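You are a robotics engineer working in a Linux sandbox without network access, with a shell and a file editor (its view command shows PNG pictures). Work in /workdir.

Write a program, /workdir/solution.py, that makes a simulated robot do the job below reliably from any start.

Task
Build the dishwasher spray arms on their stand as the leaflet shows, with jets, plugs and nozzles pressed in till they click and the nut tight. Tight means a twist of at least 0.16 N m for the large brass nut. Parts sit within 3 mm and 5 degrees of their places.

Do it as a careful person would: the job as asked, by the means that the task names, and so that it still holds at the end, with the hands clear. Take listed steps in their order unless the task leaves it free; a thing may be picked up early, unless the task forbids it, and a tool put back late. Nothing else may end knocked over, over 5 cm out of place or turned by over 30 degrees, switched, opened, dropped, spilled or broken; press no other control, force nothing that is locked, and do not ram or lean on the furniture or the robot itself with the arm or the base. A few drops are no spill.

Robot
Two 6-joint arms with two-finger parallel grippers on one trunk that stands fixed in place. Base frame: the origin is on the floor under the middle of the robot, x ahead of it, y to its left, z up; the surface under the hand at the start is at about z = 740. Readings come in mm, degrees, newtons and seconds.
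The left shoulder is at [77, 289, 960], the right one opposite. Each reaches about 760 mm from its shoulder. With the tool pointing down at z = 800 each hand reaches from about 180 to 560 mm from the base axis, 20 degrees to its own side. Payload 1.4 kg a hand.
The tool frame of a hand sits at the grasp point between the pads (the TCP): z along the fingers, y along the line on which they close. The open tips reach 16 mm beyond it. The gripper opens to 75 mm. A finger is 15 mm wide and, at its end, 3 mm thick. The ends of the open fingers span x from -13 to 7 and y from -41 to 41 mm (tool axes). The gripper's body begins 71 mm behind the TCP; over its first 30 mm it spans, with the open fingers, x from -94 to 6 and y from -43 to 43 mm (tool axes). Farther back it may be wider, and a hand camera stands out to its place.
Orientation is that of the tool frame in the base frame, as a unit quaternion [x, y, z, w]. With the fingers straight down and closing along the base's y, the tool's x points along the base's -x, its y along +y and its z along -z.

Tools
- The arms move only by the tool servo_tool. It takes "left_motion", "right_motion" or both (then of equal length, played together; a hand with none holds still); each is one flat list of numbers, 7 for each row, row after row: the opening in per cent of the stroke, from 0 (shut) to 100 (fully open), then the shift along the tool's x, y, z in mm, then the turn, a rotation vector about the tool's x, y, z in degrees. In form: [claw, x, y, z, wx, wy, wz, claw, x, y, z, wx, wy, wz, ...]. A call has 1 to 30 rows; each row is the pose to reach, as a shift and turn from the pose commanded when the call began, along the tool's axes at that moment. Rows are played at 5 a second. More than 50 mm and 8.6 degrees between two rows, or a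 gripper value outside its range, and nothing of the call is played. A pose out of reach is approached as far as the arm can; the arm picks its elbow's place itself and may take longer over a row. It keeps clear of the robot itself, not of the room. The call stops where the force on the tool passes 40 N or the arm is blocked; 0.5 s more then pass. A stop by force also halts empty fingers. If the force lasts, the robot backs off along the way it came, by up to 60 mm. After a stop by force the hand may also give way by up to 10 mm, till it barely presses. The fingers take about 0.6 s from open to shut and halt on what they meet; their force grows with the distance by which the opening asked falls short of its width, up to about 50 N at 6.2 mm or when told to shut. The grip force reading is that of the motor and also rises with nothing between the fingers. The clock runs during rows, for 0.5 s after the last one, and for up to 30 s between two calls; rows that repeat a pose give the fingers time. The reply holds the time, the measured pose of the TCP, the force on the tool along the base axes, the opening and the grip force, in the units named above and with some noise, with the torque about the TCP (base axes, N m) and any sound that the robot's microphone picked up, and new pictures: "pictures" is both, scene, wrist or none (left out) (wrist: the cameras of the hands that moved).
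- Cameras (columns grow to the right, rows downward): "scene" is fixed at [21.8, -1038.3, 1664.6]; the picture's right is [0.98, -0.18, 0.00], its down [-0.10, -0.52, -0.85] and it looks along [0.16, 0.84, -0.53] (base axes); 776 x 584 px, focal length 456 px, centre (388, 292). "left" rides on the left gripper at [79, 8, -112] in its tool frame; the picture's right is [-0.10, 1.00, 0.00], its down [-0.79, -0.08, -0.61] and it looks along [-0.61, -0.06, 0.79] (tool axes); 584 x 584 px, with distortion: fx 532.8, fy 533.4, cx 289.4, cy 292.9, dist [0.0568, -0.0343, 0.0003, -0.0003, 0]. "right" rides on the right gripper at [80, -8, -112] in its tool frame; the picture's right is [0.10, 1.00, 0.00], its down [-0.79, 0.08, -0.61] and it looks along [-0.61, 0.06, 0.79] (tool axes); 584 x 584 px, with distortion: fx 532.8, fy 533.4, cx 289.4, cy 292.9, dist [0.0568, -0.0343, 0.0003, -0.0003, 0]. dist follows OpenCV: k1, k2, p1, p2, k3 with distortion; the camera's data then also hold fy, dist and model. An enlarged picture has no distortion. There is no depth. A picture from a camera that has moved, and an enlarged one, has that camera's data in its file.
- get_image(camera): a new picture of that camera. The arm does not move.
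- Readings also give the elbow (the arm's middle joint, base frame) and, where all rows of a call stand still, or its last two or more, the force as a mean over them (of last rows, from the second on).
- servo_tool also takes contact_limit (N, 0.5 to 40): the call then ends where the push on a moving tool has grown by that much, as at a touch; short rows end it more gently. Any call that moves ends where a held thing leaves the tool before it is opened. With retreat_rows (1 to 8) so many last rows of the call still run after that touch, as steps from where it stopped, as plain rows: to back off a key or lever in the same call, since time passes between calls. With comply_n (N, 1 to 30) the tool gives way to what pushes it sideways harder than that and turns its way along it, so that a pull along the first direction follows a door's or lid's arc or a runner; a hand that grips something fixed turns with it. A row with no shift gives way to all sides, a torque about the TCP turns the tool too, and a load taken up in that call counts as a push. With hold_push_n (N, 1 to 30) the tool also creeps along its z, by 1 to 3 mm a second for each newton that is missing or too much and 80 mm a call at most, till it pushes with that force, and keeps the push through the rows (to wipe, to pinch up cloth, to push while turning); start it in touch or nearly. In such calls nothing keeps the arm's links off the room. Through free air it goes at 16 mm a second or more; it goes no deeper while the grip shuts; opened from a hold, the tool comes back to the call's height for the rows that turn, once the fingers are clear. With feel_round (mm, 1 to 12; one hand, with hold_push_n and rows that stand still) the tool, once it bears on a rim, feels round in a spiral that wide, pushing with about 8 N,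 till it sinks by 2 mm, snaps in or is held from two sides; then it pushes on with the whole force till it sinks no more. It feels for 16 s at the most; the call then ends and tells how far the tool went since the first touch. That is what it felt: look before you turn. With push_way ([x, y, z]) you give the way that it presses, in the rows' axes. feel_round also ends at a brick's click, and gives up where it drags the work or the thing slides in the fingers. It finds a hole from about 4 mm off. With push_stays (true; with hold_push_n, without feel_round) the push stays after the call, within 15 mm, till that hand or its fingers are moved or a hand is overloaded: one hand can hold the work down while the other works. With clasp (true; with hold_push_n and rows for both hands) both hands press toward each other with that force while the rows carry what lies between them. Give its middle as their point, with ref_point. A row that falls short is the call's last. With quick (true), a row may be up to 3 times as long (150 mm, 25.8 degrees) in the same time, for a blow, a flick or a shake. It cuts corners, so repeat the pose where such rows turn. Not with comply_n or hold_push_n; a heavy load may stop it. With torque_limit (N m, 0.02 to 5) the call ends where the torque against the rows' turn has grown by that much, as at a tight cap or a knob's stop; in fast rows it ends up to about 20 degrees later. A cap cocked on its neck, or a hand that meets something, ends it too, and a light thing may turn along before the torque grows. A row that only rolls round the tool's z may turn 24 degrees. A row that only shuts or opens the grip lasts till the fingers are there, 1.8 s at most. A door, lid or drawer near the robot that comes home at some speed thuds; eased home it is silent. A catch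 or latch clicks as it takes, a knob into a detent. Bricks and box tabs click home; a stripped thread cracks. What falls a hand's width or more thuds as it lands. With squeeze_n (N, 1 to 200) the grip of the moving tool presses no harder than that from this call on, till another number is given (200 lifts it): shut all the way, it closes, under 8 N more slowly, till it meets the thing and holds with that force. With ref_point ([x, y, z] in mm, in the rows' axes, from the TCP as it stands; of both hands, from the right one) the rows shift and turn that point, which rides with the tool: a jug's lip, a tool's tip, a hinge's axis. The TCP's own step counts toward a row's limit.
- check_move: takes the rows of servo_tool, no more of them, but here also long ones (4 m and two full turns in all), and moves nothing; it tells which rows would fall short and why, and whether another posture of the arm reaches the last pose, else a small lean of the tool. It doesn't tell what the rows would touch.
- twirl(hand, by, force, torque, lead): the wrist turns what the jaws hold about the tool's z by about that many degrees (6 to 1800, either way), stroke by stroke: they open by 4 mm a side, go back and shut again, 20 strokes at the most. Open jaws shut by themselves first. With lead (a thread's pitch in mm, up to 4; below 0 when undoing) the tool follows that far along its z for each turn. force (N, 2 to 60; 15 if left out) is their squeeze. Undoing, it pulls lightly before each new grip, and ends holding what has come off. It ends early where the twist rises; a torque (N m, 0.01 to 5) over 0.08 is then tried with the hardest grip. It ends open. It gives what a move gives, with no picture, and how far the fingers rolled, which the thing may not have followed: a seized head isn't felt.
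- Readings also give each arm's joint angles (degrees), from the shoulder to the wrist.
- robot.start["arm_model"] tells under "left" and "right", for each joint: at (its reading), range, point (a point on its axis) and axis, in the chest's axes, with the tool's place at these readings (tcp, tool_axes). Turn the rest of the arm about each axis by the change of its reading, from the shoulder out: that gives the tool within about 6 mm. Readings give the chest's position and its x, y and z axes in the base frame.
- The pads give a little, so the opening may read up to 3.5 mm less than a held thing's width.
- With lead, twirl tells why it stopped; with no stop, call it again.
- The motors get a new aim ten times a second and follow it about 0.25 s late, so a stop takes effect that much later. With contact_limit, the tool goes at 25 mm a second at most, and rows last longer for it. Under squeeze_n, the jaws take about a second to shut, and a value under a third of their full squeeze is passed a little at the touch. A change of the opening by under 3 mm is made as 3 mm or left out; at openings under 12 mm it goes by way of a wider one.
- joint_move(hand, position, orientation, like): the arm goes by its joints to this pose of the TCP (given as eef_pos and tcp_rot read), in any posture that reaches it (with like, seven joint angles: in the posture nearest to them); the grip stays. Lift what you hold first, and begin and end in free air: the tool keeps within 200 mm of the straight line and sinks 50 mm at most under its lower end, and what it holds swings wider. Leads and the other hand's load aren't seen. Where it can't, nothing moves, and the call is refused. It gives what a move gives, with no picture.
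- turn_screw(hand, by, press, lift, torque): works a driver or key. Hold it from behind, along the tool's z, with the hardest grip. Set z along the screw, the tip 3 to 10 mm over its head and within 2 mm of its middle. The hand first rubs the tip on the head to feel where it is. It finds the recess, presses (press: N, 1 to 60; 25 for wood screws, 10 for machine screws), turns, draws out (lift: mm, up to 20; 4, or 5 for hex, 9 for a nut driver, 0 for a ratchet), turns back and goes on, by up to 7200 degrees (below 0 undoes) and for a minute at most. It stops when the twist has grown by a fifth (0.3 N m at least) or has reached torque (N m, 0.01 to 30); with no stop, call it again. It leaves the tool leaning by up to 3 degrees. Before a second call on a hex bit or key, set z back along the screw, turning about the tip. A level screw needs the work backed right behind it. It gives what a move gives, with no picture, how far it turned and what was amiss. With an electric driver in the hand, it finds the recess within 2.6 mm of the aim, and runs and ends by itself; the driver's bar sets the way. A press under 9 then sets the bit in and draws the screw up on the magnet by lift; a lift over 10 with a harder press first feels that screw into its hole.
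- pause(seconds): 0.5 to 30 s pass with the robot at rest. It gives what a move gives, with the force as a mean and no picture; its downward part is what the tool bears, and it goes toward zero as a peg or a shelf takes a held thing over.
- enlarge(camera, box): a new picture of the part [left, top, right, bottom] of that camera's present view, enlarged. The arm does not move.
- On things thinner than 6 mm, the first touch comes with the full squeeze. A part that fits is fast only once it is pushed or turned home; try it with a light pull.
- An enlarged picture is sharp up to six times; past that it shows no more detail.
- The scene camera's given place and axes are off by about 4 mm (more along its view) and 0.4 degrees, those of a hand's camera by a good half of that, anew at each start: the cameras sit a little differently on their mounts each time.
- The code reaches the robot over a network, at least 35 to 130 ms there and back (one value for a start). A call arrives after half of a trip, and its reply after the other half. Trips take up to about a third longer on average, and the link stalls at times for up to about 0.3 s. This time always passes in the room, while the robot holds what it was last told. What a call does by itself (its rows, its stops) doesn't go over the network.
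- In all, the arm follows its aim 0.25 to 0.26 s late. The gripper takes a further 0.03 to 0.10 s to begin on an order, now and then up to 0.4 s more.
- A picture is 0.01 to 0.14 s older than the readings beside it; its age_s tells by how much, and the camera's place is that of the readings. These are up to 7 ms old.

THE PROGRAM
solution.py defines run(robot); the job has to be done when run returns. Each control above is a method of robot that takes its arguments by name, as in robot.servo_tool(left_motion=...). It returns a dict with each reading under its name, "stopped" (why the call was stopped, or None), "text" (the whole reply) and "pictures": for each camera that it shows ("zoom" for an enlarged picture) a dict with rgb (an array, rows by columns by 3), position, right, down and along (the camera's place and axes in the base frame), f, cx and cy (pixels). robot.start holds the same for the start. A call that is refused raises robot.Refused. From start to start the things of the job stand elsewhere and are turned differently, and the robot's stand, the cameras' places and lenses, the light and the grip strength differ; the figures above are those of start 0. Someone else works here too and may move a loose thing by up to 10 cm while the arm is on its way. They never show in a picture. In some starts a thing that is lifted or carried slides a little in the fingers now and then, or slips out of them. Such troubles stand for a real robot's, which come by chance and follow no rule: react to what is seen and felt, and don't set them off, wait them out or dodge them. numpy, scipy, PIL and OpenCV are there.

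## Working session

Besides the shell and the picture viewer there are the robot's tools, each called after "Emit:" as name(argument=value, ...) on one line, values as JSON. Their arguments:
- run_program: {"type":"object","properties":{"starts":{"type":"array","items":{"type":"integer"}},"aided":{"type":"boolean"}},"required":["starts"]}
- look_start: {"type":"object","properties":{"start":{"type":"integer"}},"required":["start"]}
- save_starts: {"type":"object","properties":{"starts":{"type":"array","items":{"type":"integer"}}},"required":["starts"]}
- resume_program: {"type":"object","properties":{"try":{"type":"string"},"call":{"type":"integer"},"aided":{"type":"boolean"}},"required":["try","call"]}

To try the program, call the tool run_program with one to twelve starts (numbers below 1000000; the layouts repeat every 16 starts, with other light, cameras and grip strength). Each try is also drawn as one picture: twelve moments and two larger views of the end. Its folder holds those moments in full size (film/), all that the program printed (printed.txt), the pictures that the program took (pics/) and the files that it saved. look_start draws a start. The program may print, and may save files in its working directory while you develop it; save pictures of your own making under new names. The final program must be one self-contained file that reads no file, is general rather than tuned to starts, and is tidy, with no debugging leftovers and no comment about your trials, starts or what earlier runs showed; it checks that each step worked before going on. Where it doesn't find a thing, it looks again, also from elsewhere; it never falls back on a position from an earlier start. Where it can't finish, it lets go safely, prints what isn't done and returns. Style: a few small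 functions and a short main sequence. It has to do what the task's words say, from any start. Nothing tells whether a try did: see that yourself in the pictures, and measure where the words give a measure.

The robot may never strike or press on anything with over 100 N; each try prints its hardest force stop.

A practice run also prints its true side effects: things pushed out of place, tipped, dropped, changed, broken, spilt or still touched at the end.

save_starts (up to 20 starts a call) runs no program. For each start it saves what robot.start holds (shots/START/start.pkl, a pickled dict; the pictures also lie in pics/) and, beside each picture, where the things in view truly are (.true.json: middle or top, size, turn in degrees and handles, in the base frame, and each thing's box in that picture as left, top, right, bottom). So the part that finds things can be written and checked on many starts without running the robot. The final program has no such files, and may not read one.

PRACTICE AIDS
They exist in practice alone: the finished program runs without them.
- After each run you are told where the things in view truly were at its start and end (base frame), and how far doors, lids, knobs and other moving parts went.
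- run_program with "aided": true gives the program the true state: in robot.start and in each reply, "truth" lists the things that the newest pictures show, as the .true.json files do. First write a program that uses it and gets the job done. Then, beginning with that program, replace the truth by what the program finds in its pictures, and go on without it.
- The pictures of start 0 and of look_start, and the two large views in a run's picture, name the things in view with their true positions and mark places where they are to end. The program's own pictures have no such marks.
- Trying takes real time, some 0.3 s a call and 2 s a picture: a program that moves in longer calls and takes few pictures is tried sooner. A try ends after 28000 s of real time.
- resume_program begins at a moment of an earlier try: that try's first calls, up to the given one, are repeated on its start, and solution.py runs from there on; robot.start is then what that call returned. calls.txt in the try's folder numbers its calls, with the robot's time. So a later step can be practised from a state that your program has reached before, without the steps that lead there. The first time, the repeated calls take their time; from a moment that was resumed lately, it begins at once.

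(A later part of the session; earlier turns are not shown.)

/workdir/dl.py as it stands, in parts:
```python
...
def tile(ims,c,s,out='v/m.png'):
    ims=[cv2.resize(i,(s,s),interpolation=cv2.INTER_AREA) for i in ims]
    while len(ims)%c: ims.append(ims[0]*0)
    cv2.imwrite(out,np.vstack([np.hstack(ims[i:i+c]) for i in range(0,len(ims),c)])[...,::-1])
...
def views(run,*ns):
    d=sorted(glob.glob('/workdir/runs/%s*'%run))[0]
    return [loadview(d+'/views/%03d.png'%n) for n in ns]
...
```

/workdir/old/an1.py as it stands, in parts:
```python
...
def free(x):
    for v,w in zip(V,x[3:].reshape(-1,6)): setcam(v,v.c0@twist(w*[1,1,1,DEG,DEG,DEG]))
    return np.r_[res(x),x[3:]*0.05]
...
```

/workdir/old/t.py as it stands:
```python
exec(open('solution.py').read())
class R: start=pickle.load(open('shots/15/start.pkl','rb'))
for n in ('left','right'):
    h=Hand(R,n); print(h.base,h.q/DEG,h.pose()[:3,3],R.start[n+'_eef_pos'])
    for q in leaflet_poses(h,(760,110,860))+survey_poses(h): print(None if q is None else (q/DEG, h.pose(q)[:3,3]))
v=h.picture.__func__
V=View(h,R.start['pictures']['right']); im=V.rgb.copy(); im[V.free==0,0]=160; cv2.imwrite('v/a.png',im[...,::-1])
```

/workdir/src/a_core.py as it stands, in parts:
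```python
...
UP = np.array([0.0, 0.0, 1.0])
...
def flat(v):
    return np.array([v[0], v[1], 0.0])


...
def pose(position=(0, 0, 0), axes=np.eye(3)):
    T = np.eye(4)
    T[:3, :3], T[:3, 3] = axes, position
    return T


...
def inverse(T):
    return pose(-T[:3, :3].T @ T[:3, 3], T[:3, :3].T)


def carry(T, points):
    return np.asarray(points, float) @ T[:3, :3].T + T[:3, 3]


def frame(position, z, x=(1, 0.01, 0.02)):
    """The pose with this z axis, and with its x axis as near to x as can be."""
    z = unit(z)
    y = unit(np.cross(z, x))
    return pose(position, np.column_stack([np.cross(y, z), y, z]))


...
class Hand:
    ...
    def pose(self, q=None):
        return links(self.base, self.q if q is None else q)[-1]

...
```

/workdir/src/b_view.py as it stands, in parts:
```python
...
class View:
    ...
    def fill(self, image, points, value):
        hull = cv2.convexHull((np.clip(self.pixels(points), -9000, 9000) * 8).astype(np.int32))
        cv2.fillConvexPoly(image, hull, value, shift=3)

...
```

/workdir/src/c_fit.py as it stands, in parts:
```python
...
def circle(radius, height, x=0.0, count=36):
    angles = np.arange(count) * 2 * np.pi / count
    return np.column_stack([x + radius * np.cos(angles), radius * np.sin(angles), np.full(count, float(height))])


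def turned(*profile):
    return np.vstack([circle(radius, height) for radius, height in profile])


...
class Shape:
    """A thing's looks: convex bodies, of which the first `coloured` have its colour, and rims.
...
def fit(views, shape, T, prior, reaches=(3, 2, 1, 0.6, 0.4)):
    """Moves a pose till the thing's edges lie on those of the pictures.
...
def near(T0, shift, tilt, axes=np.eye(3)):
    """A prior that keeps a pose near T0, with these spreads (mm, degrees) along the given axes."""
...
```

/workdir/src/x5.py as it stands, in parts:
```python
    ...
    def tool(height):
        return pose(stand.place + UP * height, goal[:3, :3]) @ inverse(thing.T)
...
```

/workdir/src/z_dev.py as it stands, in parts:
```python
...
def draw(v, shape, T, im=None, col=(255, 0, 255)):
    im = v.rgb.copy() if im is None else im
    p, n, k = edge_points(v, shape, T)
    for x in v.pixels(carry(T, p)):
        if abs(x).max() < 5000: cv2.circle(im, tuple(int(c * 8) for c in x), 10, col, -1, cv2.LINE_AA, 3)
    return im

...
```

```bash
cd /workdir; cat src/d_world.py src/e_skill.py src/z_dev.py
```

```text
# ---------------------------------------------------------------- keeping clear of things

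class Thing:
    def __init__(self, shape, T):
        self.shape, self.T, self.fitted = shape, T, False

    @property
    def place(self):
        return self.T[:3, 3]

    def solids(self):
        """Boxes and cylinders as (inverse pose, half sizes, radius of the upright edges)."""
        for body in self.shape.bodies:
            low, high = body.min(0), body.max(0)
            rounding = 0 if len(body) == 8 else (high - low)[0] / 2
            yield inverse(self.T @ pose((low + high) / 2)), (high - low) / 2 - (rounding, rounding, 0), rounding

    def balls(self):
        """Balls (x, y, z, radius) that stand for the thing while it is carried."""
        radius = (self.shape.top - self.shape.bottom) / 2
        if self.shape.holes:
            return np.array([(x, 0, 0, radius + 4) for x in np.arange(-1, 1.01, 0.125) * self.shape.radius])
        return np.array([(0, 0, self.shape.bottom + radius, max(radius, self.shape.radius))])


FINGER_BALLS = np.array([(x, thick / 2, z, thick / 2) for z, thick, count in (
    (14.5, 3, 3), (9, 4, 4), (3, 5, 4), (-5, 7, 5), (-15, 10, 5), (-28, 16, 5), (-43, 22, 4), (-58, 28, 4))
    for x in np.linspace(z - 20.5 + thick * 0.7, 7 - thick / 2, count)])
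BODY_BALLS = np.array([(x, y, -83, 16) for x in (-82, -57, -32, -7) for y in (-31, -10, 10, 31)]
                      + [(x, y, -122, 32) for x in (-70, -20) for y in (-22, 22)] + [(-44, 0, -166, 45), (35, 0, -125, 24)])


def hand_balls(hand, gap, load=None):
    balls = [(FINGER_BALLS + (0, gap / 2, 0, 0)) * (1, side, 1, 1) for side in (-1, 1)]
    balls += [BODY_BALLS, [(84, 8 * hand.side, -118, 26)]]
    if load:
        own = load.balls()
        balls.append(np.column_stack([carry(load.T, own[:, :3]), own[:, 3]]))
    return np.vstack(balls)


class Room:
    """The distances between a hand and some things, the table among them."""

    def __init__(self, things, hand, gap=None, load=None):
        self.hand, self.balls = hand, hand_balls(hand, hand.gap if gap is None else gap, load)
        solids = [solid for thing in things for solid in thing.solids()]
        self.poses, self.halves, self.roundings = (np.array(column) for column in zip(*solids))
        self.spans = norm(self.halves) + self.roundings

    def gaps(self, q):
        frames = links(self.hand.base, q)
        elbow, wrist = frames[2][:3, 3], frames[3][:3, 3]
        points = np.vstack([carry(frames[6], self.balls[:, :3]), wrist, 0.7 * wrist + 0.3 * elbow, 0.4 * wrist + 0.6 * elbow])
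        middle = carry(frames[6], (0, 0, -60))
        near = norm(self.poses[:, :3, :3] @ middle + self.poses[:, :3, 3]) < self.spans + 260
        poses = self.poses[near]
        local = abs(poses[:, :3, :3] @ points.T + poses[:, :3, 3:]) - self.halves[near, :, None]
        side = np.hypot(*np.maximum(local[:, :2], 0).transpose(1, 0, 2)) - self.roundings[near, None]
        distance = np.hypot(np.maximum(side, 0), np.maximum(local[:, 2], 0)) + np.minimum(np.maximum(side, local[:, 2]), 0)
        return (distance - np.r_[self.balls[:, 3], 45, 45, 45]).min(1)

    def clearance(self, *path):
        return min(self.gaps(q).min() for q in path)

    def route(self, start, goal, margin=14):
        """A path between two postures that goes up as far as it must."""
        hand, ends = self.hand, [(q, self.clearance(q)) for q in (start, goal)]

        def clear(a, b):
            tools = [hand.pose(q) for q in (a, b)]
            count = int(max(norm(tools[0][:3, 3] - tools[1][:3, 3]) / 18, abs(a - b).max() / (5 * DEG))) + 1
            return all(self.clearance(q) > min(margin, *(free - 1.5 + abs(q - end).max() * 100 for end, free in ends))
                       for q in np.linspace(a, b, count + 1)[1:])

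        def raised(q):
            T, back = hand.pose(q), -heading(q[0])
            lifts = [hand.solve(pose(UP * up + back * out) @ T)
                     for up, out in ((30, 0), (60, 0), (50, 40), (100, 30), (100, 90), (150, 90), (60, 140), (190, 170))]
            lifts += [q - np.eye(6)[1] * angle * DEG for angle in (10, 25)]
            return [q] + [lift for lift in lifts if lift is not None and clear(q, lift)]

        if clear(start, goal):
            return hand.sweep(goal, start)
        pairs = itertools.product(raised(start), raised(goal))
        for a, b in sorted(pairs, key=lambda pair: abs(np.diff([start, *pair, goal], axis=0)).max(1).sum()):
            if clear(a, b):
                return hand.sweep(a, start, 25)[:-2] + hand.sweep(b, a)[:-2] + hand.sweep(goal, b, 25)
        raise Trouble(f"the {hand.name} arm finds no clear way")


def slab(name, T, x, y, low, high):
    return Thing(Shape(name, None, [block(x, y, low, high)]), T)


# ---------------------------------------------------------------- handling

PINCH = np.array([2.0, 0.0, 11.0])      # where the fingertips hold small things


def up(T, height):
    return pose(UP * height) @ T


def pinched(held):
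    """A pose in the tool's frame as the jaws leave it: in the middle, and square to the pads."""
    return frame(held[:3, 3] * (1, 0, 1), held[:3, 2] * (1, 0, 1), held[:3, 0])


class Job:
    def __init__(self, robot):
        self.hands = [Hand(robot, name) for name in ("left", "right")]
        self.things = [slab("table", pose((600, 0, TABLE)), 900, 900, -40, 0)]

    def all(self, shape):
        return [thing for thing in self.things if thing.shape is shape]

    def room(self, hand, *skip, gap=None):
        return Room([thing for thing in self.things if thing is not hand.load and thing not in skip], hand, gap, hand.load)

    def travel(self, hand, q, *skip):
        if q is None:
            raise Trouble("out of reach")
        hand.follow(self.room(hand, *skip).route(hand.q, q))

    def park(self, hand):
        q = hand.solve(pose((250, 440 * hand.side, 1000)) @ leaning(0.5 * hand.side, 0))
        if abs(q - hand.q).max() > 5 * DEG:
            self.travel(hand, q)

    def use(self, hand):
        for other in self.hands:
            if other is not hand:
                self.park(other)

    def refit(self, hand, thing, shift=(4, 4, 2), tilt=(5, 5, 5), points=None):
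        view = hand.close_up(carry(thing.T, thing.shape.cloud * 1.1 + np.sign(thing.shape.cloud) * 6) if points is None else points)
        T, score = fit([view], thing.shape, thing.T, near(thing.T, shift, tilt), (5, 3, 2, 1, 0.6, 0.4))
        note("refit", thing.shape.name, T[:3, 3], T[:3, 3] - thing.place, rotvec(T @ inverse(thing.T)) / DEG, score); show(view, (thing.shape, T))
        thing.T = T
        return score

    def refit_load(self, hand):
        thing, tool = hand.load, hand.pose()
        T0 = tool @ pinched(thing.T)
        view = hand.close_up(carry(T0, block(1, 1, -1, 1) * min(thing.shape.radius * 1.2 + 8, 45)))
        T, score = fit([view], thing.shape, T0, near(T0, (3, 0.7, 3), (0.7, 4, 0.7), tool[:3, :3]))
        note("load", thing.shape.name, carry(inverse(view.tool), T[:3, 3]), thing.T[:3, 3], rotvec(inverse(view.tool) @ T @ inverse(thing.T)) / DEG, score); show(view, (thing.shape, T))
        thing.T = inverse(view.tool) @ T
        return score

    def grasps(self, hand, thing, leans):
        """The ways in which a hand can take a thing: (cost, lean, tool pose in the thing's frame)."""
        shape, found = thing.shape, []
        room = self.room(hand, thing, gap=shape.width + 12)
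        pinch = PINCH if shape.top < 7.9 else np.array([0, 0, 6.0])
        level = bearing(thing.T[2, :3]) if thing.T[2, 2] ** 2 < 0.97 else 0
        spins = (0, 180) if shape.holes else range(0, 360, 15) if thing.T[2, 2] ** 2 > 0.8 else (0, 180, 12, -12, 168, 192)
        for lean, spin in itertools.product(leans, spins):
            grasp = placed(leaning(spin * DEG + level * (not shape.holes), lean * DEG), pinch, UP * (shape.top - 6) / 2)
            if shape.top == 6:
                grasp = placed(grasp, np.array([-2 if lean < 0 else 3, 0, 16]), UP * -1)
            T = thing.T @ grasp
            if T[2, 2] > -0.5 or abs(T[2, 1]) > 0.3:
                continue
            for rise in (0, 1.5, 3, 4.5):
                q, above = hand.solve(up(T, rise), 4 * DEG), hand.solve(up(T, 45), 2 * DEG)
                if q is None or above is None:
                    break
                gaps = np.r_[room.gaps(q), room.gaps(0.6 * q + 0.4 * above)]
                if gaps.min() > 0.3:
                    found.append((np.sum(np.exp(-gaps / 2)) + 0.15 * rise + strain(q), lean, inverse(thing.T) @ up(T, rise)))
                    break
        return sorted(found, key=lambda way: way[0])

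    def pick(self, hand, thing, grasp):
        shape = thing.shape
        self.use(hand)
        hand.gap = shape.width + 12
        self.travel(hand, hand.solve(up(thing.T @ grasp, 45)))
        axes = (thing.T @ grasp)[:3, :3]
        self.refit(hand, thing)
        T = thing.T @ grasp
        hand.follow(hand.line(up(T, 18)))
        e1 = hand.settle(up(T, 18), PINCH, 1.2, UP, 3)
        hand.follow(hand.line(up(T, 2), pace=6))
        note("lands", (hand.pose() - T)[:3, 3])
        e2 = hand.settle(T, PINCH, 1.0, T[:3, 1], 2, tries=5)
        note("settled", e1, e2, (hand.pose() - T)[:3, 3])
        hand.grip(0, 200)
        held = pinched(inverse(hand.pose()) @ thing.T)
        note("gripped", hand.opening, (hand.pose() - T)[:3, 3], held[:3, 3])
        thing.T, hand.load = held, thing
        hand.slide(UP * 40)
        self.refit_load(hand)

    def settings(self, hand, held, place, azimuths, heights, skip, gap):
        """The ways to bring a held thing upright to a place: (cost, the thing's pose there)."""
        room, found = self.room(hand, *skip, gap=gap), []
        room.balls = hand_balls(hand, gap)
        for azimuth in azimuths:
            goal = pose(place) @ turn(2, azimuth - bearing(inverse(held)[:3, 1]) + np.pi / 2)
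            path = [hand.solve(up(goal, height) @ inverse(held), 4 * DEG) for height in heights]
            if all(q is not None for q in path):
                free = room.clearance(*path)
                if free > 0:
                    found.append((np.exp(-free / 4) + max(strain(q) for q in path), goal))
        return sorted(found, key=lambda way: way[0])

    def release(self, hand, away=45):
        thing = hand.load
        thing.T, hand.load = hand.pose() @ thing.T, None
        hand.grip(thing.shape.width + 12)
        hand.slide(unit(UP - hand.pose()[:3, 2]) * away)


def strain(q):
    """Grows as the joints near their limits."""
    return np.sum(np.exp(-np.minimum(q - LIMITS[0], LIMITS[1] - q) / (7 * DEG)))
# ---------------------------------------------------------------- development only
import os, re, time, signal, pickle
np.set_printoptions(precision=2, suppress=True, linewidth=220)
LOG = []
_T0 = time.time()
_state = {}
def note(*a):
    with open('notes.txt', 'a') as f:
        print('[%d %.0fs]' % (len(LOG), time.time() - _T0), *[np.round(x, 2) if isinstance(x, (float, np.floating)) else x for x in a], file=f)
def startno():
    m = re.search(r'start(\d+)', os.getcwd()); return int(m.group(1)) if m else -1
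class Rec:
    def __init__(s, robot, limit):
        s.r = robot; s.start = robot.start; s.Refused = robot.Refused
        def boom(*a): raise KeyboardInterrupt('watchdog')
        signal.signal(signal.SIGALRM, boom); signal.alarm(limit)
    def __getattr__(s, n):
        def f(**k):
            o = getattr(s.r, n)(**k)
            LOG.append((n, k, {a: b for a, b in o.items() if a != 'pictures'}))
            if o.get('stopped'): note('STOP', o['stopped'])
            for line in o['text'].split('\n'):
                if n == 'servo_tool' and not re.match(r'time_s|left_|right_|chest|head pan|left joints|right joints', line): note('TEXT', line)
            return o
        return f
    def save(s):
        pickle.dump(LOG, open('log.pkl', 'wb'))
def keep(view, tag=''):
    os.makedirs('views', exist_ok=True)
    k = _state['n'] = _state.get('n', 0) + 1
    cv2.imwrite('views/%03d.png' % k, view.rgb[..., ::-1])
    pickle.dump(dict({a: b for a, b in view.__dict__.items() if a in ('opening', 'focal', 'centre', 'read', 'tool', 'camera', 'eye')}, tag=tag, name=view.hand.name, call=len(LOG)), open('views/%03d.pkl' % k, 'wb'))
    return view
def loadview(f):
    v = View.__new__(View); v.__dict__.update(pickle.load(open(f[:-4] + '.pkl', 'rb'))); v.rgb = cv2.imread(f[:-4] + '.png')[..., ::-1].copy()
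    v.smooth = cv2.GaussianBlur(np.float32(v.rgb), (0, 0), 0.8)
    v.free = np.ones(v.rgb.shape[:2], np.uint8)
    for part, side in itertools.product((FINGER, FINGER_ROOT, PALM), (-1, 1)):
        v.fill(v.free, carry(v.tool, (part + (0, v.opening / 2, 0)) * (1, side, 1)), 0)
    return v

def draw(v, shape, T, im=None, col=(255, 0, 255)):
    im = v.rgb.copy() if im is None else im
    p, n, k = edge_points(v, shape, T)
    for x in v.pixels(carry(T, p)):
        if abs(x).max() < 5000: cv2.circle(im, tuple(int(c * 8) for c in x), 10, col, -1, cv2.LINE_AA, 3)
    return im

def show(v, *pairs, text=''):
    im = v.rgb.copy()
    for sh, T in pairs: draw(v, sh, T, im)
    keep(v, [(sh.name, T) for sh, T in pairs])
    cv2.putText(im, '%d c%d %s' % (_state['n'], len(LOG) + _state.get('base', 0), text), (5, 22), 0, 0.7, (255, 0, 0), 2)
    cv2.imwrite('views/%03d.jpg' % _state['n'], im[..., ::-1])
def truth(key=''):
    for n, k, o in LOG[::-1]:
        if n in ('get_image', 'enlarge'):
            return [t for t in o.get('truth', []) if re.search(key, t['name']) and 'board' not in t['name'] and t['centre'][2] > 700]
def tr(key):
    note('TRUTH', *['%s %s y%d t%d;' % (t['name'].split()[-2][:4] + t['name'].split()[-1], [int(x) for x in t['centre']], t['yaw'], t['tilt']) for t in truth(key)])
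class _P(pickle.Pickler):
    def persistent_id(s, o):
        if isinstance(o, Rec): return 'robot'
        if isinstance(o, Shape):
            for k, v in globals().items():
                if v is o: return k
        if isinstance(o, type) and globals().get(o.__name__) is o and o.__name__ != 'Rec': return o.__name__
def checkpoint(job, name):
    call = len(LOG) + _state.get('base', 0)
    with open('cp_%s.pkl' % name, 'wb') as f: _P(f).dump((job, call))
    note('CHECKPOINT', name, 'call', call)
def restore(robot, f):
    class U(pickle.Unpickler):
        def persistent_load(s, k): return robot if k == 'robot' else globals()[k]
    job, _state['base'] = U(open(f, 'rb')).load()
    return job
```

```bash
cd /workdir; for x in x4 x5 x6 x7 x8 x9; do echo "#### $x"; cat src/$x.py; done; echo; cat dl.py; cat sh.py; cat t.py
```

```text
#### x4
def looking(hand, eye, target, roll):
    camera = frame(eye, np.subtract(target, eye), np.cross(UP, np.subtract(target, eye))) @ turn(2, roll) @ turn(0, -0.17)
    return hand.solve(camera @ inverse(hand.mount), 2 * DEG)
def leaflet_poses(hand, target):
    out = []
    for x, y, z, roll in ((300, 60, 1120, 0), (330, 260, 1100, 75), (420, 160, 1030, -40), (330, -20, 1020, -80), (430, 10, 1120, 45), (360, 330, 1000, 0), (260, 160, 1060, 100), (400, 230, 1150, -90)):
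        for shrink in (1, 0.8, 0.6, 0.3):
            q = looking(hand, (x, hand.side * y, z), target, roll * hand.side * shrink * DEG)
            if q is not None and hand.pose(q)[2, 3] > 915:
                out.append(q); break
    return sorted(out, key=lambda q: q[5])
def setup(rb):
    job = Job(rb); views = []
    for h in job.hands:
        job.use(h)
        for q in leaflet_poses(h, (760, 110, 860)):
            h.follow(h.sweep(q)); views.append(keep(h.picture(), 'leaf'))
    (distance, normal), spots = calibrate(job.hands, views)
    middle = np.median(spots, 0)
    job.things.append(slab('leaflet', frame(middle, normal, UP), 190, 260, -3, 20))
    return job
#### x5
def from_truth(job, rb):
    SH = {'jet': JET, 'plug': PLUG, 'nozzle': NOZZLE, 'spacer': SPACER, 'ring': RING, 'nut': NUT, 'stand': STAND, 'wash arm': WASH_ARM, 'rinse arm': RINSE_ARM, 'jet board': JET_BOARD}
    seen = {}
    for t in rb.start['truth'] + [t for n, k, o in LOG for t in o.get('truth', [])]: seen[t['name'], tuple(t['centre'])] = t
    for t in seen.values():
        for k, sh in SH.items():
            if t['name'].endswith(k) and t['centre'][2] > 700:
                T = pose(t['centre']) @ turn(2, t['yaw'] * DEG) @ turn(1, t['tilt'] * DEG) @ pose((0, 0, -(sh.top + sh.bottom) / 2))
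                job.things.append(Thing(sh, T)); note(t['name'], t['centre'], t['yaw'], t['tilt'])
def plan_thread(job, thing, seat):
    stand = job.all(STAND)[0]; best = []
    for hand in job.hands:
        ways = job.grasps(hand, thing, range(-40, 50, 5))
        for lean in set(w[1] for w in ways):
            cost, _, grasp = [w for w in ways if w[1] == lean][0]
            s = job.settings(hand, inverse(grasp), stand.place + UP * seat, np.arange(0, 360, 10) * DEG, np.linspace(3, 160 - seat - thing.shape.bottom, 4), [thing], thing.shape.width + 12)
            if s: best.append((cost + s[0][0], hand, lean, grasp, s[0][1]))
    best.sort(key=lambda b: b[0]); note('plans', [(round(float(b[0]), 2), b[1].name, b[2]) for b in best[:4]])
    return best[0]
def thread(job, thing, seat):
    stand = job.all(STAND)[0]; shape = thing.shape
    cost, hand, lean, grasp, goal = plan_thread(job, thing, seat)
    job.pick(hand, thing, grasp); tr(shape.name[-4:])
    def tool(height):
        return pose(stand.place + UP * height, goal[:3, :3]) @ inverse(thing.T)
    hover = 145 - shape.bottom + 12
    job.travel(hand, hand.solve(tool(hover)))
    job.refit_load(hand)
    job.refit(hand, stand, (2, 2, 2), (0.3, 0.3, 0.1), carry(stand.T, block(25, 25, 60, 150)))
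    note('settle', hand.settle(tool(hover - 6), thing.place, 1.0, UP, 2.5)); show(hand.close_up(carry(stand.T, block(25, 25, 110, 170))), (STAND, stand.T), (shape, hand.pose() @ thing.T)); tr(shape.name[-4:] + '|stand')
    for height in (130, 100, 70, seat + 2):
        if height < seat + 2: continue
        hand.follow(hand.line(tool(height), pace=6))
        note('down', height, hand.where(thing.place) - stand.place, hand.reply[hand.name + '_wrist_force'])
        show(hand.picture()); tr(shape.name[-4:] + '|stand')
    job.release(hand)
    job.refit(hand, thing); tr(shape.name[-4:] + '|stand')
    thing.fitted = True
#### x6
def overhead(job, hand, point, distance=210):
    room = job.room(hand); best = []
    for az, lean, side in itertools.product(range(-90, 91, 15), (-30, -15, 0, 15, 30), (0,)):
        R = leaning(bearing(point - hand.base) + az * DEG, lean * DEG)
        q = hand.solve(placed(R, hand.mount[:3, 3] + (hand.mount @ turn(0, 0.25))[:3, 2] * distance, point), 4 * DEG)
        if q is not None and room.clearance(q) > 10: best.append((strain(q) + 0.3 * abs(q - hand.q).max() + lean / 60, q))
    job.travel(hand, min(best, key=lambda b: b[0])[1])
def swing(job, hand, arm, start, end):
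    hub = arm.place; way = np.sign(end - start); R0 = 80; lag = way * 21 / R0
    az = bearing(hub - hand.base)
    def T(a, h=0): return placed(leaning(az, 45 * DEG), np.array([2, 0, 13.]), hub + heading(a - lag) * R0 + UP * (h - 3))
    hand.gap = 0
    job.travel(hand, hand.solve(T(start - way * 0.2, 40)))
    hand.follow(hand.line(T(start - way * 0.2)))
    angles = np.linspace(start - way * 0.2, end, int(abs(end - start) / (4 * DEG)))
    hand.follow([hand.solve(T(a)) for a in angles])
    note('swing', end / DEG, bearing(hand.where((2, 0, 13)) - hub) / DEG + lag / DEG)
    show(hand.picture()); tr('wash arm|stand')
    hand.follow(hand.line(T(end - way * 0.12)) + hand.line(T(end - way * 0.12, 50), hand.solve(T(end - way * 0.12))))
    show(hand.picture()); tr('wash arm|stand')
    arm.T = pose(hub) @ turn(2, end)

def plan_insert(job, thing, arm, hole):
    best = []; place = carry(arm.T, hole) + UP * 6
    for hand in job.hands:
        ways = job.grasps(hand, thing, range(-65, -15, 5))
        for lean in set(w[1] for w in ways):
            cost, _, grasp = [w for w in ways if w[1] == lean][0]
            s = job.settings(hand, inverse(grasp), place, bearing(arm.T[:3, 1]) + np.r_[-30:31:10, 150:211:10] * DEG, (6, 40), [thing], thing.shape.width + 5)
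            if s: best.append((cost + s[0][0] + (lean / 50) ** 2, hand, lean, grasp, s[0][1]))
    best.sort(key=lambda b: b[0]); note('plans', [(round(float(b[0]), 2), b[1].name, b[2]) for b in best])
    return best[0]
def hover(job, thing, arm, hole, off=(0, 0, 0)):
    cost, hand, lean, grasp, goal = plan_insert(job, thing, arm, hole)
    job.pick(hand, thing, grasp); tr(thing.shape.name[-3:])
    tip = lambda: carry(thing.T, UP * thing.shape.bottom)
    def tool(shift):
        return placed(goal @ inverse(thing.T), tip(), carry(arm.T, hole) + shift + off)
    job.travel(hand, hand.solve(tool(UP * 14)))
    for height in (6, 2.5):
        job.refit_load(hand)
        job.refit(hand, arm, (2, 2, 1.5), (0.7, 0.7, 3), carry(arm.T, hole + block(50, 25, 0, 0)))
        arc = hand.arc(tip())
        note('settle', hand.settle(tool(arc / arc[2] * height), tip(), 0.35, arc, 1.2), arc)
    job.refit_load(hand)
    job.refit(hand, arm, (2, 2, 1.5), (0.7, 0.7, 3), carry(arm.T, hole + block(50, 25, 0, 0)))
    note('tip rel hole', hand.where(tip()) - carry(arm.T, hole), 'axis', (hand.pose() @ thing.T)[:3, 2]); tr('wash arm|' + thing.shape.name[-3:])
    return hand, tip()
def status(job, hand, tip, arm, hole, text):
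    p = carry(arm.T, hole); v = hand.close_up(p + block(35, 35, 0, 10)); show(v, text=text)
    note(text, hand.where(tip) - p, hand.reply[hand.name + '_wrist_force'], hand.opening, (hand.aim - hand.read) / DEG)
    note('    ', *['%s %s y%d t%d;' % (t['name'].split()[-1], [int(x) for x in t['centre']], t['yaw'], t['tilt']) for t in truth('arm|jet|plug|nozzle') if 'leaf' not in t['name'] and 'rinse arm' not in t['name'] and (t['centre'][2] > 790)])
END = np.array([2.0, 0, 15.0])
def presser(job, hand, point, *skip):
    room = job.room(hand, *skip, gap=0); best = []
    for az, lean in itertools.product(range(-90, 91, 15), range(-20, 50, 10)):
        T = placed(leaning(bearing(point - hand.base) + az * DEG, lean * DEG), END, point)
        qs = [hand.solve(up(T, h), 8 * DEG) for h in (0, 25)]
        if all(q is not None for q in qs) and room.clearance(*qs) > 5:
            best.append((strain(qs[0]) + norm(hand.jacobian(qs[0], END)[2, 3:]) / 100, az, lean, T))
    b = min(best, key=lambda b: b[0]); note('presser', b[:3]); return b[3]
def align(job, hand, arm, hole, azimuth, pretilt):
    thing = hand.load; tip = lambda: carry(thing.T, UP * thing.shape.bottom)
    out = unit(flat(carry(arm.T, hole) - arm.place))
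    def tool(shift):
        held = thing.T
        goal = twist([0, 0, 0, *np.cross(UP, out) * pretilt]) @ turn(2, azimuth - bearing(inverse(held)[:3, 1]) + np.pi / 2)
        return placed(goal @ inverse(held), tip(), carry(arm.T, hole) + shift)
    job.refit_load(hand)
    hand.slide(UP * 15); hand.follow(hand.line(tool(UP * 12)))
    for height in (7, 2.5):
        job.refit_load(hand)
        job.refit(hand, arm, (2, 2, 1.5), (0.7, 0.7, 3), carry(arm.T, hole + block(50, 25, 0, 0)))
        arc = hand.arc(tip())
        note('settle', hand.settle(tool(arc / arc[2] * height), tip(), 0.4, arc, 1.2, angle=0.8 * DEG, tries=6), arc, hand.q / DEG)
    note('tip rel hole', hand.where(tip()) - carry(arm.T, hole), 'axis', (hand.pose() @ thing.T)[:3, 2], out); tr('wash arm|' + thing.shape.name[-3:])
    return tip()

def spy(job, hand, p, direction, distance=260):
    best = []
    for el, roll in itertools.product((3, 8, 15), range(-90, 91, 15)):
        q = looking(hand, p + unit(heading(direction) + UP * np.tan(el * DEG)) * distance, p, roll * DEG)
        if q is not None and job.room(hand).clearance(q) > 8: best.append((el + abs(roll) / 100, q))
    return min(best, key=lambda b: b[0])[1] if best else None
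#### x7
def insert(job, thing, arm, hole, pretilt=4.5 * DEG, leans=range(-50, 45, 4)):
    best = []; place = carry(arm.T, hole) + UP * 6
    for hand in job.hands:
        ways = job.grasps(hand, thing, leans)
        for lean in set(w[1] for w in ways):
            cost, _, grasp = [w for w in ways if w[1] == lean][0]
            s = job.settings(hand, inverse(grasp), place, bearing(arm.T[:3, 1]) + (np.r_[-30:31:10, 150:211:10] if lean < -30 else np.r_[0:360:15]) * DEG, (0, 40), [thing], thing.shape.width + 5)
            if s: best.append((cost + s[0][0] + ((lean + 20) / 50) ** 2, hand, lean, grasp, s[0][1]))
    best.sort(key=lambda b: b[0]); note('plans', [(round(float(b[0]), 2), b[1].name, b[2]) for b in best[:4]])
    cost, hand, lean, grasp, goal = best[0]
    azimuth = bearing((goal @ grasp)[:3, 1]) - np.pi / 2
    job.pick(hand, thing, grasp); tr(thing.shape.name[-3:])
    tip = lambda: carry(thing.T, UP * thing.shape.bottom)
    out = unit(flat(carry(arm.T, hole) - arm.place))
    def tool(shift):
        goal = twist([0, 0, 0, *np.cross(UP, out) * pretilt]) @ turn(2, azimuth - bearing(inverse(thing.T)[:3, 1]) + np.pi / 2)
        return placed(goal @ inverse(thing.T), tip(), carry(arm.T, hole) + shift)
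    job.travel(hand, hand.solve(tool(UP * 14)))
    job.hub = arm.place.copy(); measure(job, hand, arm, hole)
    arc = hand.arc(tip()); hand.follow(hand.line(tool(arc / arc[2] * 6)))
    note('settle', hand.settle(tool(arc / arc[2] * 6), tip(), 0.8, arc, 1.2, angle=0.8 * DEG, tries=4), arc, hand.q / DEG)
    return hand
#### x8
def measure(job, hand, arm, hole, loaded=False, text=''):
    thing = hand.load
    view = hand.close_up(carry(arm.T, hole + block(46, 18, 0, 20)))
    T0 = view.tool @ thing.T
    T, s1 = fit([view], thing.shape, T0, near(T0, (2, 1, 2), (2, 4, 2), view.tool[:3, :3]), (2, 1, 0.6, 0.4, 0.3))
    thing.T = inverse(view.tool) @ T
    for body in thing.shape.bodies: view.fill(view.free, carry(T, body * (1.08, 1.08, 1)), 0)
    at_hub = near(pose(job.hub, frame((0, 0, 0), UP, arm.T[:3, 0])[:3, :3]), (2.5, 2.5, 4), (2, 3, 3) if loaded else (0.3, 0.3, 3), arm.T[:3, :3])
    A, s2 = fit([view], arm.shape, arm.T, lambda S: 4 * at_hub(S), (6, 4, 2, 1, 0.6, 0.4))
    rel = inverse(A) @ T
    miss = carry(rel, UP * thing.shape.bottom) - hole
    note(text, 'miss', miss, 'axis', rel[:2, 2] / DEG, 'bar', A[:3, 2] / DEG, s1, s2, hand.reply[hand.name + '_wrist_force'], 'held', thing.T[:3, 3]); show(view, (thing.shape, T), (arm.shape, A), text=text)
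    note('    ', *['%s %s y%d t%d;' % (t['name'].split()[-1], [int(x) for x in t['centre']], t['yaw'], t['tilt']) for t in truth('arm|jet|plug|nozzle') if 'leaf' not in t['name'] and (t['centre'][2] > 790 or 'stand' in t['name'])])
    arm.T = A
    return miss
def aim(job, hand, arm, hole, pretilt=4.5 * DEG):
    thing = hand.load; tip = lambda: carry(thing.T, UP * thing.shape.bottom)
    azimuth = bearing(hand.pose()[:3, 1]) - np.pi / 2
    out = unit(flat(carry(arm.T, hole) - arm.place))
    def tool(shift):
        goal = twist([0, 0, 0, *np.cross(UP, out) * pretilt]) @ turn(2, azimuth - bearing(inverse(thing.T)[:3, 1]) + np.pi / 2)
        return placed(goal @ inverse(thing.T), tip(), carry(arm.T, hole) + shift)
    for k in range(6):
        measure(job, hand, arm, hole, text='aim')
        arc = hand.arc(tip()); arc /= arc[2]
        off = hand.where(tip()) - carry(arm.T, hole)
        note('landing', off - arc * (off[2] - 1), off[2])
        if norm((off - arc * (off[2] - 1))[:2]) < 0.45 and off[2] < 5: break
        note('settle', hand.settle(tool(UP + arc * 2), tip(), 0.3, unit(arc), 1.0, angle=1.2 * DEG, tries=4))
    return tip()
#### x9
def press(job, hand, arm, hole, tip, forces):
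    def st(t): measure(job, hand, arm, hole, True, t)
    flatT = arm.T; hand.sounds = ''
    hand.sink(tip, 6 + abs(hole[0]) * 0.08); st('sink')
    for F in forces:
        hand.push(tip, -UP * F); st('push %d' % F)
        if 'snap' in hand.sounds: break
    hand.push(tip, -UP * 1); thing = hand.load
    job.release(hand); arm.T = flatT; status(job, hand, tip, arm, hole, 'released')
    job.things.remove(thing); arm.shape = filled(arm.shape, hole, thing.shape)
def cone(hand, held, place, az):
    return pose(place) @ turn(2, az - bearing(inverse(held)[:3, 1]) + np.pi / 2) @ inverse(held)
def span(job, hand, held, place):
    az0 = bearing(place - hand.base); room = job.room(hand, *job.all(NUT), gap=44); room.balls = hand_balls(hand, 44)
    ok = [a for a in np.arange(-130, 131, 5) for q in [hand.solve(cone(hand, held, place, az0 + a * DEG), 5 * DEG)] if q is not None and room.clearance(q) > 0]
    return az0, ok
STACK = Shape('stack', None, [turned((3.9,130),(3.9,144),(3,145))] + [RING.bodies[0] + UP * 123], [(circle(17.5, 128), 1, 'any'), (circle(3, 145), 1, 'any'),(circle(6.7,128),1,'any')])
PIN = Shape('pin', None, [turned((3.9,130),(3.9,144),(3,145))], [(circle(3, 145), 1, 'any'),(circle(6.7,128),1,'any'),(circle(4.7,130),1,'any')])
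def run(robot):
    rb = Rec(robot, 1800)
    try:
        job = restore(rb, '/workdir/runs/026_start0/cp_nuthover.pkl'); L, R = job.hands; hand = R
        stand = job.all(STAND)[0]; nut = R.load
        az = bearing(R.pose()[:3, 1]) - np.pi / 2
        def st(t, held=True):
            v = R.close_up(carry(stand.T, block(22, 22, 115, 165))); T0 = v.tool @ nut.T
            T, s = fit([v], NUT, T0, near(T0, (3, 1, 3), (2, 5, 2), v.tool[:3, :3]), (3, 2, 1, 0.6, 0.4, 0.3)); im = T
            if held: nut.T = inverse(v.tool) @ T
            for b in NUT.bodies: v.fill(v.free, carry(T, b * 1.05), 0)
            S, s2 = fit([v], STACK, stand.T, near(stand.T, (3, 3, 3), (.1, .1, .1)), (4, 2, 1, .6, .4))
            A = frame((0, 0, 0), UP, flat(v.tool[:3, 2]))[:3, :3]
            S, s3 = fit([v], PIN, S, near(S, (0.03, 1, 0.3), (.01, .01, .01), A), (1, .6, .4))
            stand.T = S; show(v, (NUT, T), (STACK, S), text=t)
            note(t, (T[:3, 3] - S[:3, 3]) @ A, T[:3, 2] @ A / DEG, s, s2, s3, R.reply['right_wrist_force'], R.reply['right_moment'], R.opening, R.sounds, [(x['centre'], x['yaw'], x['tilt']) for x in truth('nut')])
        R.slide(UP * 4)
        for k in range(3):
            st('hover'); arc = R.arc(nut.place); arc /= arc[2]
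            R.settle(cone(R, nut.T, stand.place + UP * 150.5 + arc * 4, az), nut.place, 0.3, unit(arc), 1.0, tries=4)
        st('hover'); checkpoint(job, 'nuthover')
        R.sink(nut.place, 9); st('sink')
        R.push(nut.place, -UP * 5); st('push')
        for a in range(6):
            R.push(nut.place, -UP * 4 + heading(a * 2.1) * 3); 
            if a % 3 == 2: st('rock')
        R.push(nut.place, -UP * 10); st('push 10'); R.push(nut.place, -UP * 3)
        checkpoint(job, 'nutdown')
        place = R.where(nut.place) - UP * 2.5
        for a in (40, 80, 120):
            R.follow([R.solve(cone(R, nut.T, place, az - b * DEG), -3 * DEG) for b in np.arange(a - 35, a + 1, 5)]); st('turn %d' % a)
        checkpoint(job, 'turned')
        R.grip(36); st('open', False)
    except Exception as e:
        import traceback; note(traceback.format_exc()[-400:])
    finally:
        rb.save()

import sys,glob
for _f in [x[13:-3] for x in sorted(glob.glob('/workdir/src/?_*.py'))]:
    try: exec(open('/workdir/src/%s.py'%_f).read())
    except FileNotFoundError: pass
class FakeRobot: pass
def fakehands(n=0):
    r=FakeRobot(); r.start=pickle.load(open('/workdir/shots/%d/start.pkl'%(n%16),'rb'))
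    return {k:Hand(r,k) for k in('left','right')}
def loadrun(d):
    H=fakehands(int(d.split('start')[1].strip('/')))
    V=[loadview(f) for f in sorted(glob.glob(d+'/views/*.png'))]
    for v in V: v.hand=H[v.name]
    try:
        for h,(o,m) in zip(H.values(),pickle.load(open(d+'/cal.pkl','rb'))): h.offsets,h.mount=o,m
    except FileNotFoundError: pass
    return H,V
def tile(ims,c,s,out='v/m.png'):
    ims=[cv2.resize(i,(s,s),interpolation=cv2.INTER_AREA) for i in ims]
    while len(ims)%c: ims.append(ims[0]*0)
    cv2.imwrite(out,np.vstack([np.hstack(ims[i:i+c]) for i in range(0,len(ims),c)])[...,::-1])
def gn(f,v,it=8,sc=2):
    for i in range(it):
        r=f(v); J=np.array([(f(v+1e-4*e)-r)/1e-4 for e in np.eye(len(v))]).T
        w=1/np.sqrt(1+(r/(sc if i>2 else 30))**2)
        v=v-np.linalg.lstsq(J*w[:,None],r*w,rcond=None)[0]
    return v
def grav(h,q):
    C=links(h.base,q); pts=[(C[2][:3,3]*.5+C[1][:3,3]*.5,1.2,2),(C[2][:3,3]*.5+C[3][:3,3]*.5,1.0,3),(C[4][:3,3],.45,4),((C[6]@[-44,0,-130,1])[:3],.4,5),((C[6]@[-30,0,-90,1])[:3],.7,6)]
    return np.array([sum(np.cross((p-C[j][:3,3])/1000,[0,0,-9.81*m])@C[j][:3,JOINT_AXES[j]] for p,m,n in pts if j<n) for j in range(6)])
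SH={'jet':JET,'plug':PLUG,'nozzle':NOZZLE,'spacer':SPACER,'ring':RING,'nut':NUT}
def shapeof(t):
    if 'board' in t['name']: return None
    for k in SH:
        if t['name'].endswith(k): return SH[k]
def loadcal(d):
    H,V=loadrun(d); hs,reads,pl,spots=pickle.load(open(d+'/cal2.pkl','rb'))
    for h,(o,m,b) in zip(H.values(),hs): h.offsets,h.mount,h.base=o,m,b
    for v,r in zip(V,reads): v.read=r; v.locate()
    return H,V,pickle.load(open(d+'/things.pkl','rb'))
def tagof(v): return v.tag if isinstance(v.tag,str) else v.tag['name']
def grid(im,xs,ys,step=10):
    im=im.copy()
    for i,x in enumerate(xs):
        if abs(x%step)<1e-6: cv2.line(im,(i,0),(i,8),(255,0,0),1); cv2.putText(im,'%d'%x,(i-8,20),0,.35,(255,0,0),1)
    for i,y in enumerate(ys):
        if abs(y%step)<1e-6: cv2.line(im,(0,i),(8,i),(255,0,0),1); cv2.putText(im,'%d'%y,(10,i+4),0,.35,(255,0,0),1)
    return im
def near0(T0,ps,rs):
    return lambda T: np.r_[(T[:3,3]-T0[:3,3])/ps, rotvec(T@inverse(T0))/(np.array(rs)*DEG)]
def views(run,*ns):
    d=sorted(glob.glob('/workdir/runs/%s*'%run))[0]
    return [loadview(d+'/views/%03d.png'%n) for n in ns]
def rectify(v,T,ext,res=30):
    "image on the plane through the thing's axis that faces the camera"
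    z=T[:3,2]; s=unit(np.cross(z,T[:3,3]-v.eye)); xs=(np.arange(-ext*res,ext*res)/res).round(4)
    return grid(sample(v.rgb,v.pixels(T[:3,3]+xs[None,:,None]*s+xs[:,None,None]*z),cv2.INTER_CUBIC),xs,xs,2)
def calib(data, make, p0, rounds=4, tilt=3):
    "joint fit of shape parameters and poses; data = [(view, T)]"
    p=np.array(p0,float); Ts=[T for v,T in data]
    for r in range(rounds):
        sh=make(p); H=np.eye(len(p))*2.0; g=np.zeros(len(p)); sc=[]
        for i,(v,_) in enumerate(data):
            T,s=fit([v],sh,Ts[i],near(Ts[i],(3,3,3),(tilt,)*3),(2,1,.6,.4,.3) if r==0 else (.5,.3)); Ts[i]=T; sc.append(s)
            P,N,K=edge_points(v,sh,T); px=v.pixels(carry(T,P)); scale=v.scale(T[:3,3])
            shift,clear=find_edges(v,px,N,K,sh.colour,max(.3*scale,2),1); use=clear>.15
            P,N,px,shift,w=P[use],N[use],px[use],shift[use],np.sqrt(clear[use]/(1+(shift[use]/.8)**2))
            def allp(s): return np.vstack(s.bodies+[x[0] for x in s.rims])
            A=allp(sh); idx=np.argmin(((P[:,None]-A[None])**2).sum(2),1)
            Jp=np.array([np.sum((v.pixels(carry(T,P+(allp(make(p+e*1e-2))-A)[idx]))-px)*N,1)/1e-2 for e in np.eye(len(p))]).T*w[:,None]
            Jt=np.array([np.sum((v.pixels(carry(T@twist(e*1e-4),P))-px)*N,1)/1e-4 for e in np.eye(6)]).T*w[:,None]
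            Q=np.linalg.inv(Jt.T@Jt+np.diag([1e-4]*3+[(1/(tilt*DEG))**2]*3)); B=Jp.T@Jt
            H+=Jp.T@Jp-B@Q@B.T; g+=Jp.T@(shift*w)-B@Q@Jt.T@(shift*w)
        p=p+np.linalg.solve(H,g)
    print(p.round(3),'+-',np.sqrt(np.diag(np.linalg.inv(H))).round(3),np.round(sc,2)); return p,Ts
import sys,glob,cv2,numpy as np
d=sorted(glob.glob('/workdir/runs/%s*'%sys.argv[1]))[0]; fs=sorted(glob.glob(d+'/views/*.jpg'))
sel=[]
for a in sys.argv[4:]:
    lo,_,hi=a.partition('-'); sel+=list(range(int(lo),int(hi or lo)+1))
if sel: fs=[f for f in fs if int(f[-7:-4]) in sel]
c,s=int(sys.argv[2]),int(sys.argv[3]); ims=[cv2.resize(cv2.imread(f),(s,s),interpolation=cv2.INTER_AREA) for f in fs]
while len(ims)%c: ims.append(ims[0]*0)
cv2.imwrite('/workdir/v/m.png',np.vstack([np.hstack(ims[i:i+c]) for i in range(0,len(ims),c)]))
from dl import *
def mk(p):
    r,c,b=p
    return Shape('r',None,[turned((r-c,-5),(r,c-5),(r,5-c),(r-c,5))],[(circle(r-c,5),1,'any'),(circle(b,5),1,'any')])
V=views('025',23,24,25,27); data=[(v,[T for n,T in v.tag if 'ring' in n][0]) for v in V]
W=views('026',3,4,13); S=W[1].tag[0][1]@pose((0,0,123)); data+=[(v,S) for v in W]
p,Ts=calib(data,mk,(18,.5,8.5),6,0.5)
ims=[draw(v,mk(p),T) for (v,_),T in zip(data,Ts)][::3]
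def mn(p):
    r,h,b,c,r2=p
    return Shape('n',None,[turned((r2,7.5-h),(r2,7.5)),turned((c,-7.5),(c,7.5-h))],[(circle(r,7.5),1,'any'),(circle(b,7.5),1,'any')])
V=views('026',1,2,3); data=[(v,v.tag[0][1]) for v in V]+[(v,v.tag[0][1]) for v in views('027',1,5,9,10,12)]+[(v,v.tag[0][1]) for v in views('025',5)]
p,Ts=calib(data,lambda p:mn((p[0],12,p[1],p[2],p[3])),(15.7,5.4,12.5,15.8),6,0.5)
ims+=[draw(v,mn((p[0],12,*p[1:])),T) for (v,_),T in zip(data,Ts)][1:6:2]
tile(ims,3,520)
```

```bash
cd /workdir; cat runs/027_start0/notes.txt | cut -c1-220; python sh.py 027 3 500 1 5 9 10 11 12
```

```text
[2 23s] hover [  0.01   0.24 158.14] [-0.21 -0.4  57.29] 0.75 0.61 0.44 [-7.2, -3.0, -3.4] [0.06, -0.05, 0.03] 31.1 thud []
[5 26s] hover [ -0.67  -0.78 152.  ] [ 0.21 -0.06 57.3 ] 0.77 0.66 0.42 [-4.5, -1.4, 0.9] [0.0, -0.02, -0.05] 31.1 thud []
[10 31s] hover [  3.55  -0.33 152.61] [-0.03 -0.74 57.29] 0.76 0.6 0.62 [-8.4, -2.0, -2.7] [-0.01, -0.07, -0.01] 31.1 thud []
[15 35s] hover [ -1.81  -0.79 153.17] [ 1.1  -1.07 57.28] 0.74 0.39 0.59 [4.5, 1.6, -1.7] [-0.07, -0.03, -0.07] 31.1 thud []
[15 35s] CHECKPOINT nuthover call 377
[17 39s] sink [ -3.71  -0.63 150.88] [ 1.34 -1.39 57.26] 0.75 0.66 0.37 [-4.6, -1.0, 2.6] [-0.07, 0.02, -0.04] 31.1 thud []
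[19 43s] push [ -3.28  -0.82 150.78] [ 1.4  -1.5  57.26] 0.75 0.64 0.35 [4.9, 2.7, 7.6] [-0.05, 0.14, -0.04] 31.1 thud []
[23 52s] rock [  0.5   -8.85 150.55] [ 0.58  0.11 57.29] 0.72 0.65 0.42 [7.4, 3.4, 5.8] [0.02, 0.03, -0.09] 31.1 thud []
[27 61s] rock [  4.35 -13.23 149.84] [ 0.32  1.13 57.28] 0.72 0.59 0.64 [9.2, 2.9, 6.2] [0.03, 0.12, -0.01] 31.1 thud []
[29 65s] push 10 [  1.51 -13.75 150.93] [ 0.39  1.02 57.29] 0.73 0.67 0.44 [4.4, 1.8, 11.7] [-0.02, 0.29, 0.03] 31.1 thud []
[30 67s] CHECKPOINT nutdown call 392
[32 73s] turn 40 [  7.61 -11.21 152.75] [ 0.18  0.15 57.3 ] 0.73 0.32 0.52 [7.3, 1.7, 3.3] [0.01, 0.19, 0.06] 31.1 thud []
[34 79s] turn 80 [ 16.08  -3.14 150.69] [-0.41 -0.2  57.29] 0.71 0.44 0.47 [-8.1, -5.3, -0.6] [0.03, -0.04, 0.1] 31.1 thud []
[36 84s] turn 120 [ 14.05   9.26 151.27] [-0.73 -0.76 57.29] 0.77 0.43 0.64 [-4.1, -3.6, 0.1] [0.06, -0.01, 0.1] 31.1 thud []
[36 84s] CHECKPOINT turned call 398
[38 87s] open [ 14.19   8.39 150.9 ] [ 1.66  4.57 57.09] 0.27 0.47 0.6 [-0.7, -1.3, -0.2] [0.03, 0.0, 0.0] 36.1 thud []
```

View /workdir/v/m.png

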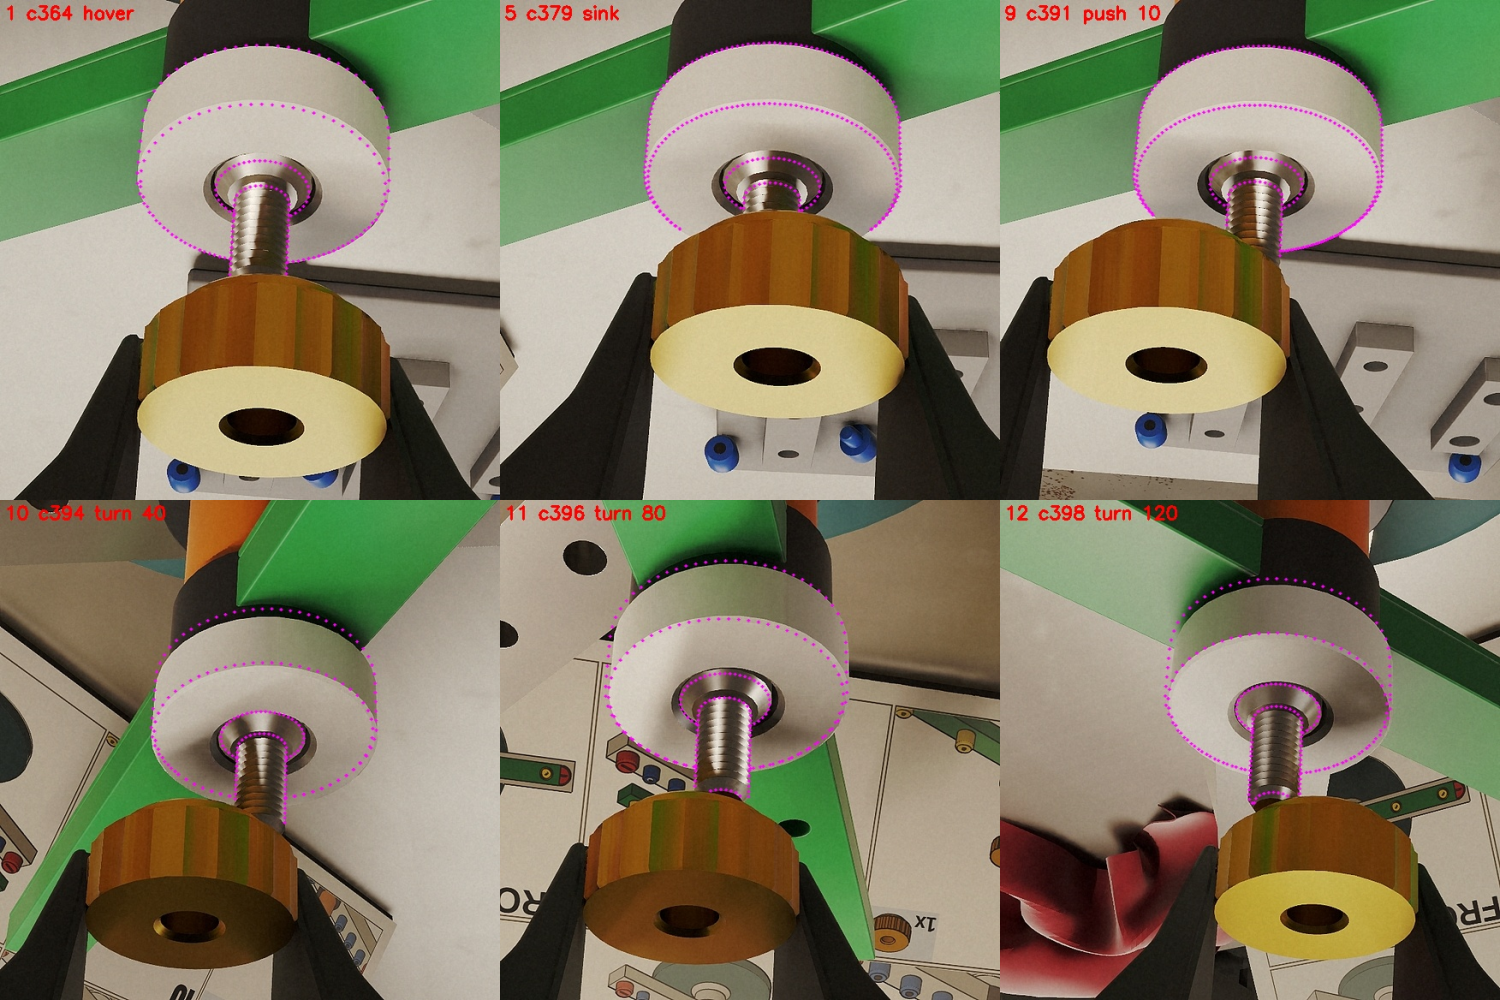

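```bash
cd /workdir; cat > t.py <<'E'
from dl import *
RING2=Shape('r',None,[turned((17.55,-5),(17.97,-4.58),(17.97,4.58),(17.55,5))],[(circle(17.55,5),1,'any'),(circle(8.56,5),1,'any')])
def mn(r,h,b,c,r2):
    return Shape('n',None,[turned((r2,7.5-h),(r2,7.2),(r,7.5)),turned((c,-7.5),(c,7.5-h))],[(circle(r,7.5),1,'any'),(circle(b,7.5),1,'any')])
V=views('026',6,7,9)+views('027',5,6,7,8,9)
ims=[]
for k in (0.93,0.94,0.95):
  N=mn(16.6*k,12*k,5.73*k,13.6*k,16.6*k); out=[]
  for v in V:
    T0=[T for n,T in v.tag if 'nut' in n][0]; S0=v.tag[1][1]@pose((0,0,123))
    T,s=fit([v],N,T0,near(T0,(8,8,8),(2,2,2)),(2,1,.6,.4,.3,.3))
    f=v.free.copy()
    for b in N.bodies: v.fill(v.free,carry(T,b*1.05),0)
    S,s2=fit([v],RING2,S0,near(S0,(8,8,8),(.3,.3,.3)),(2,1,.6,.4,.3,.3))
    v.free=f
    A=frame((0,0,0),UP,flat(v.tool[:3,2]))[:3,:3]
    out.append(np.r_[(T[:3,3]-S[:3,3])@A+(0,0,123),s,s2,carry(inverse(v.tool),T[:3,3])])
    if k==0.94: ims.append(draw(v,N,T,draw(v,RING2,S)))
  print(k);print(np.array(out))
tile(ims[2:5],3,580)
E
python t.py
```

```text
Traceback (most recent call last):
  File "/workdir/t.py", line 10, in <module>
    T0=[T for n,T in v.tag if 'nut' in n][0]; S0=v.tag[1][1]@pose((0,0,123))
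       ~~~~~~~~~~~~~~~~~~~~~~~~~~~~~~~~~~^^^
IndexError: list index out of range
```

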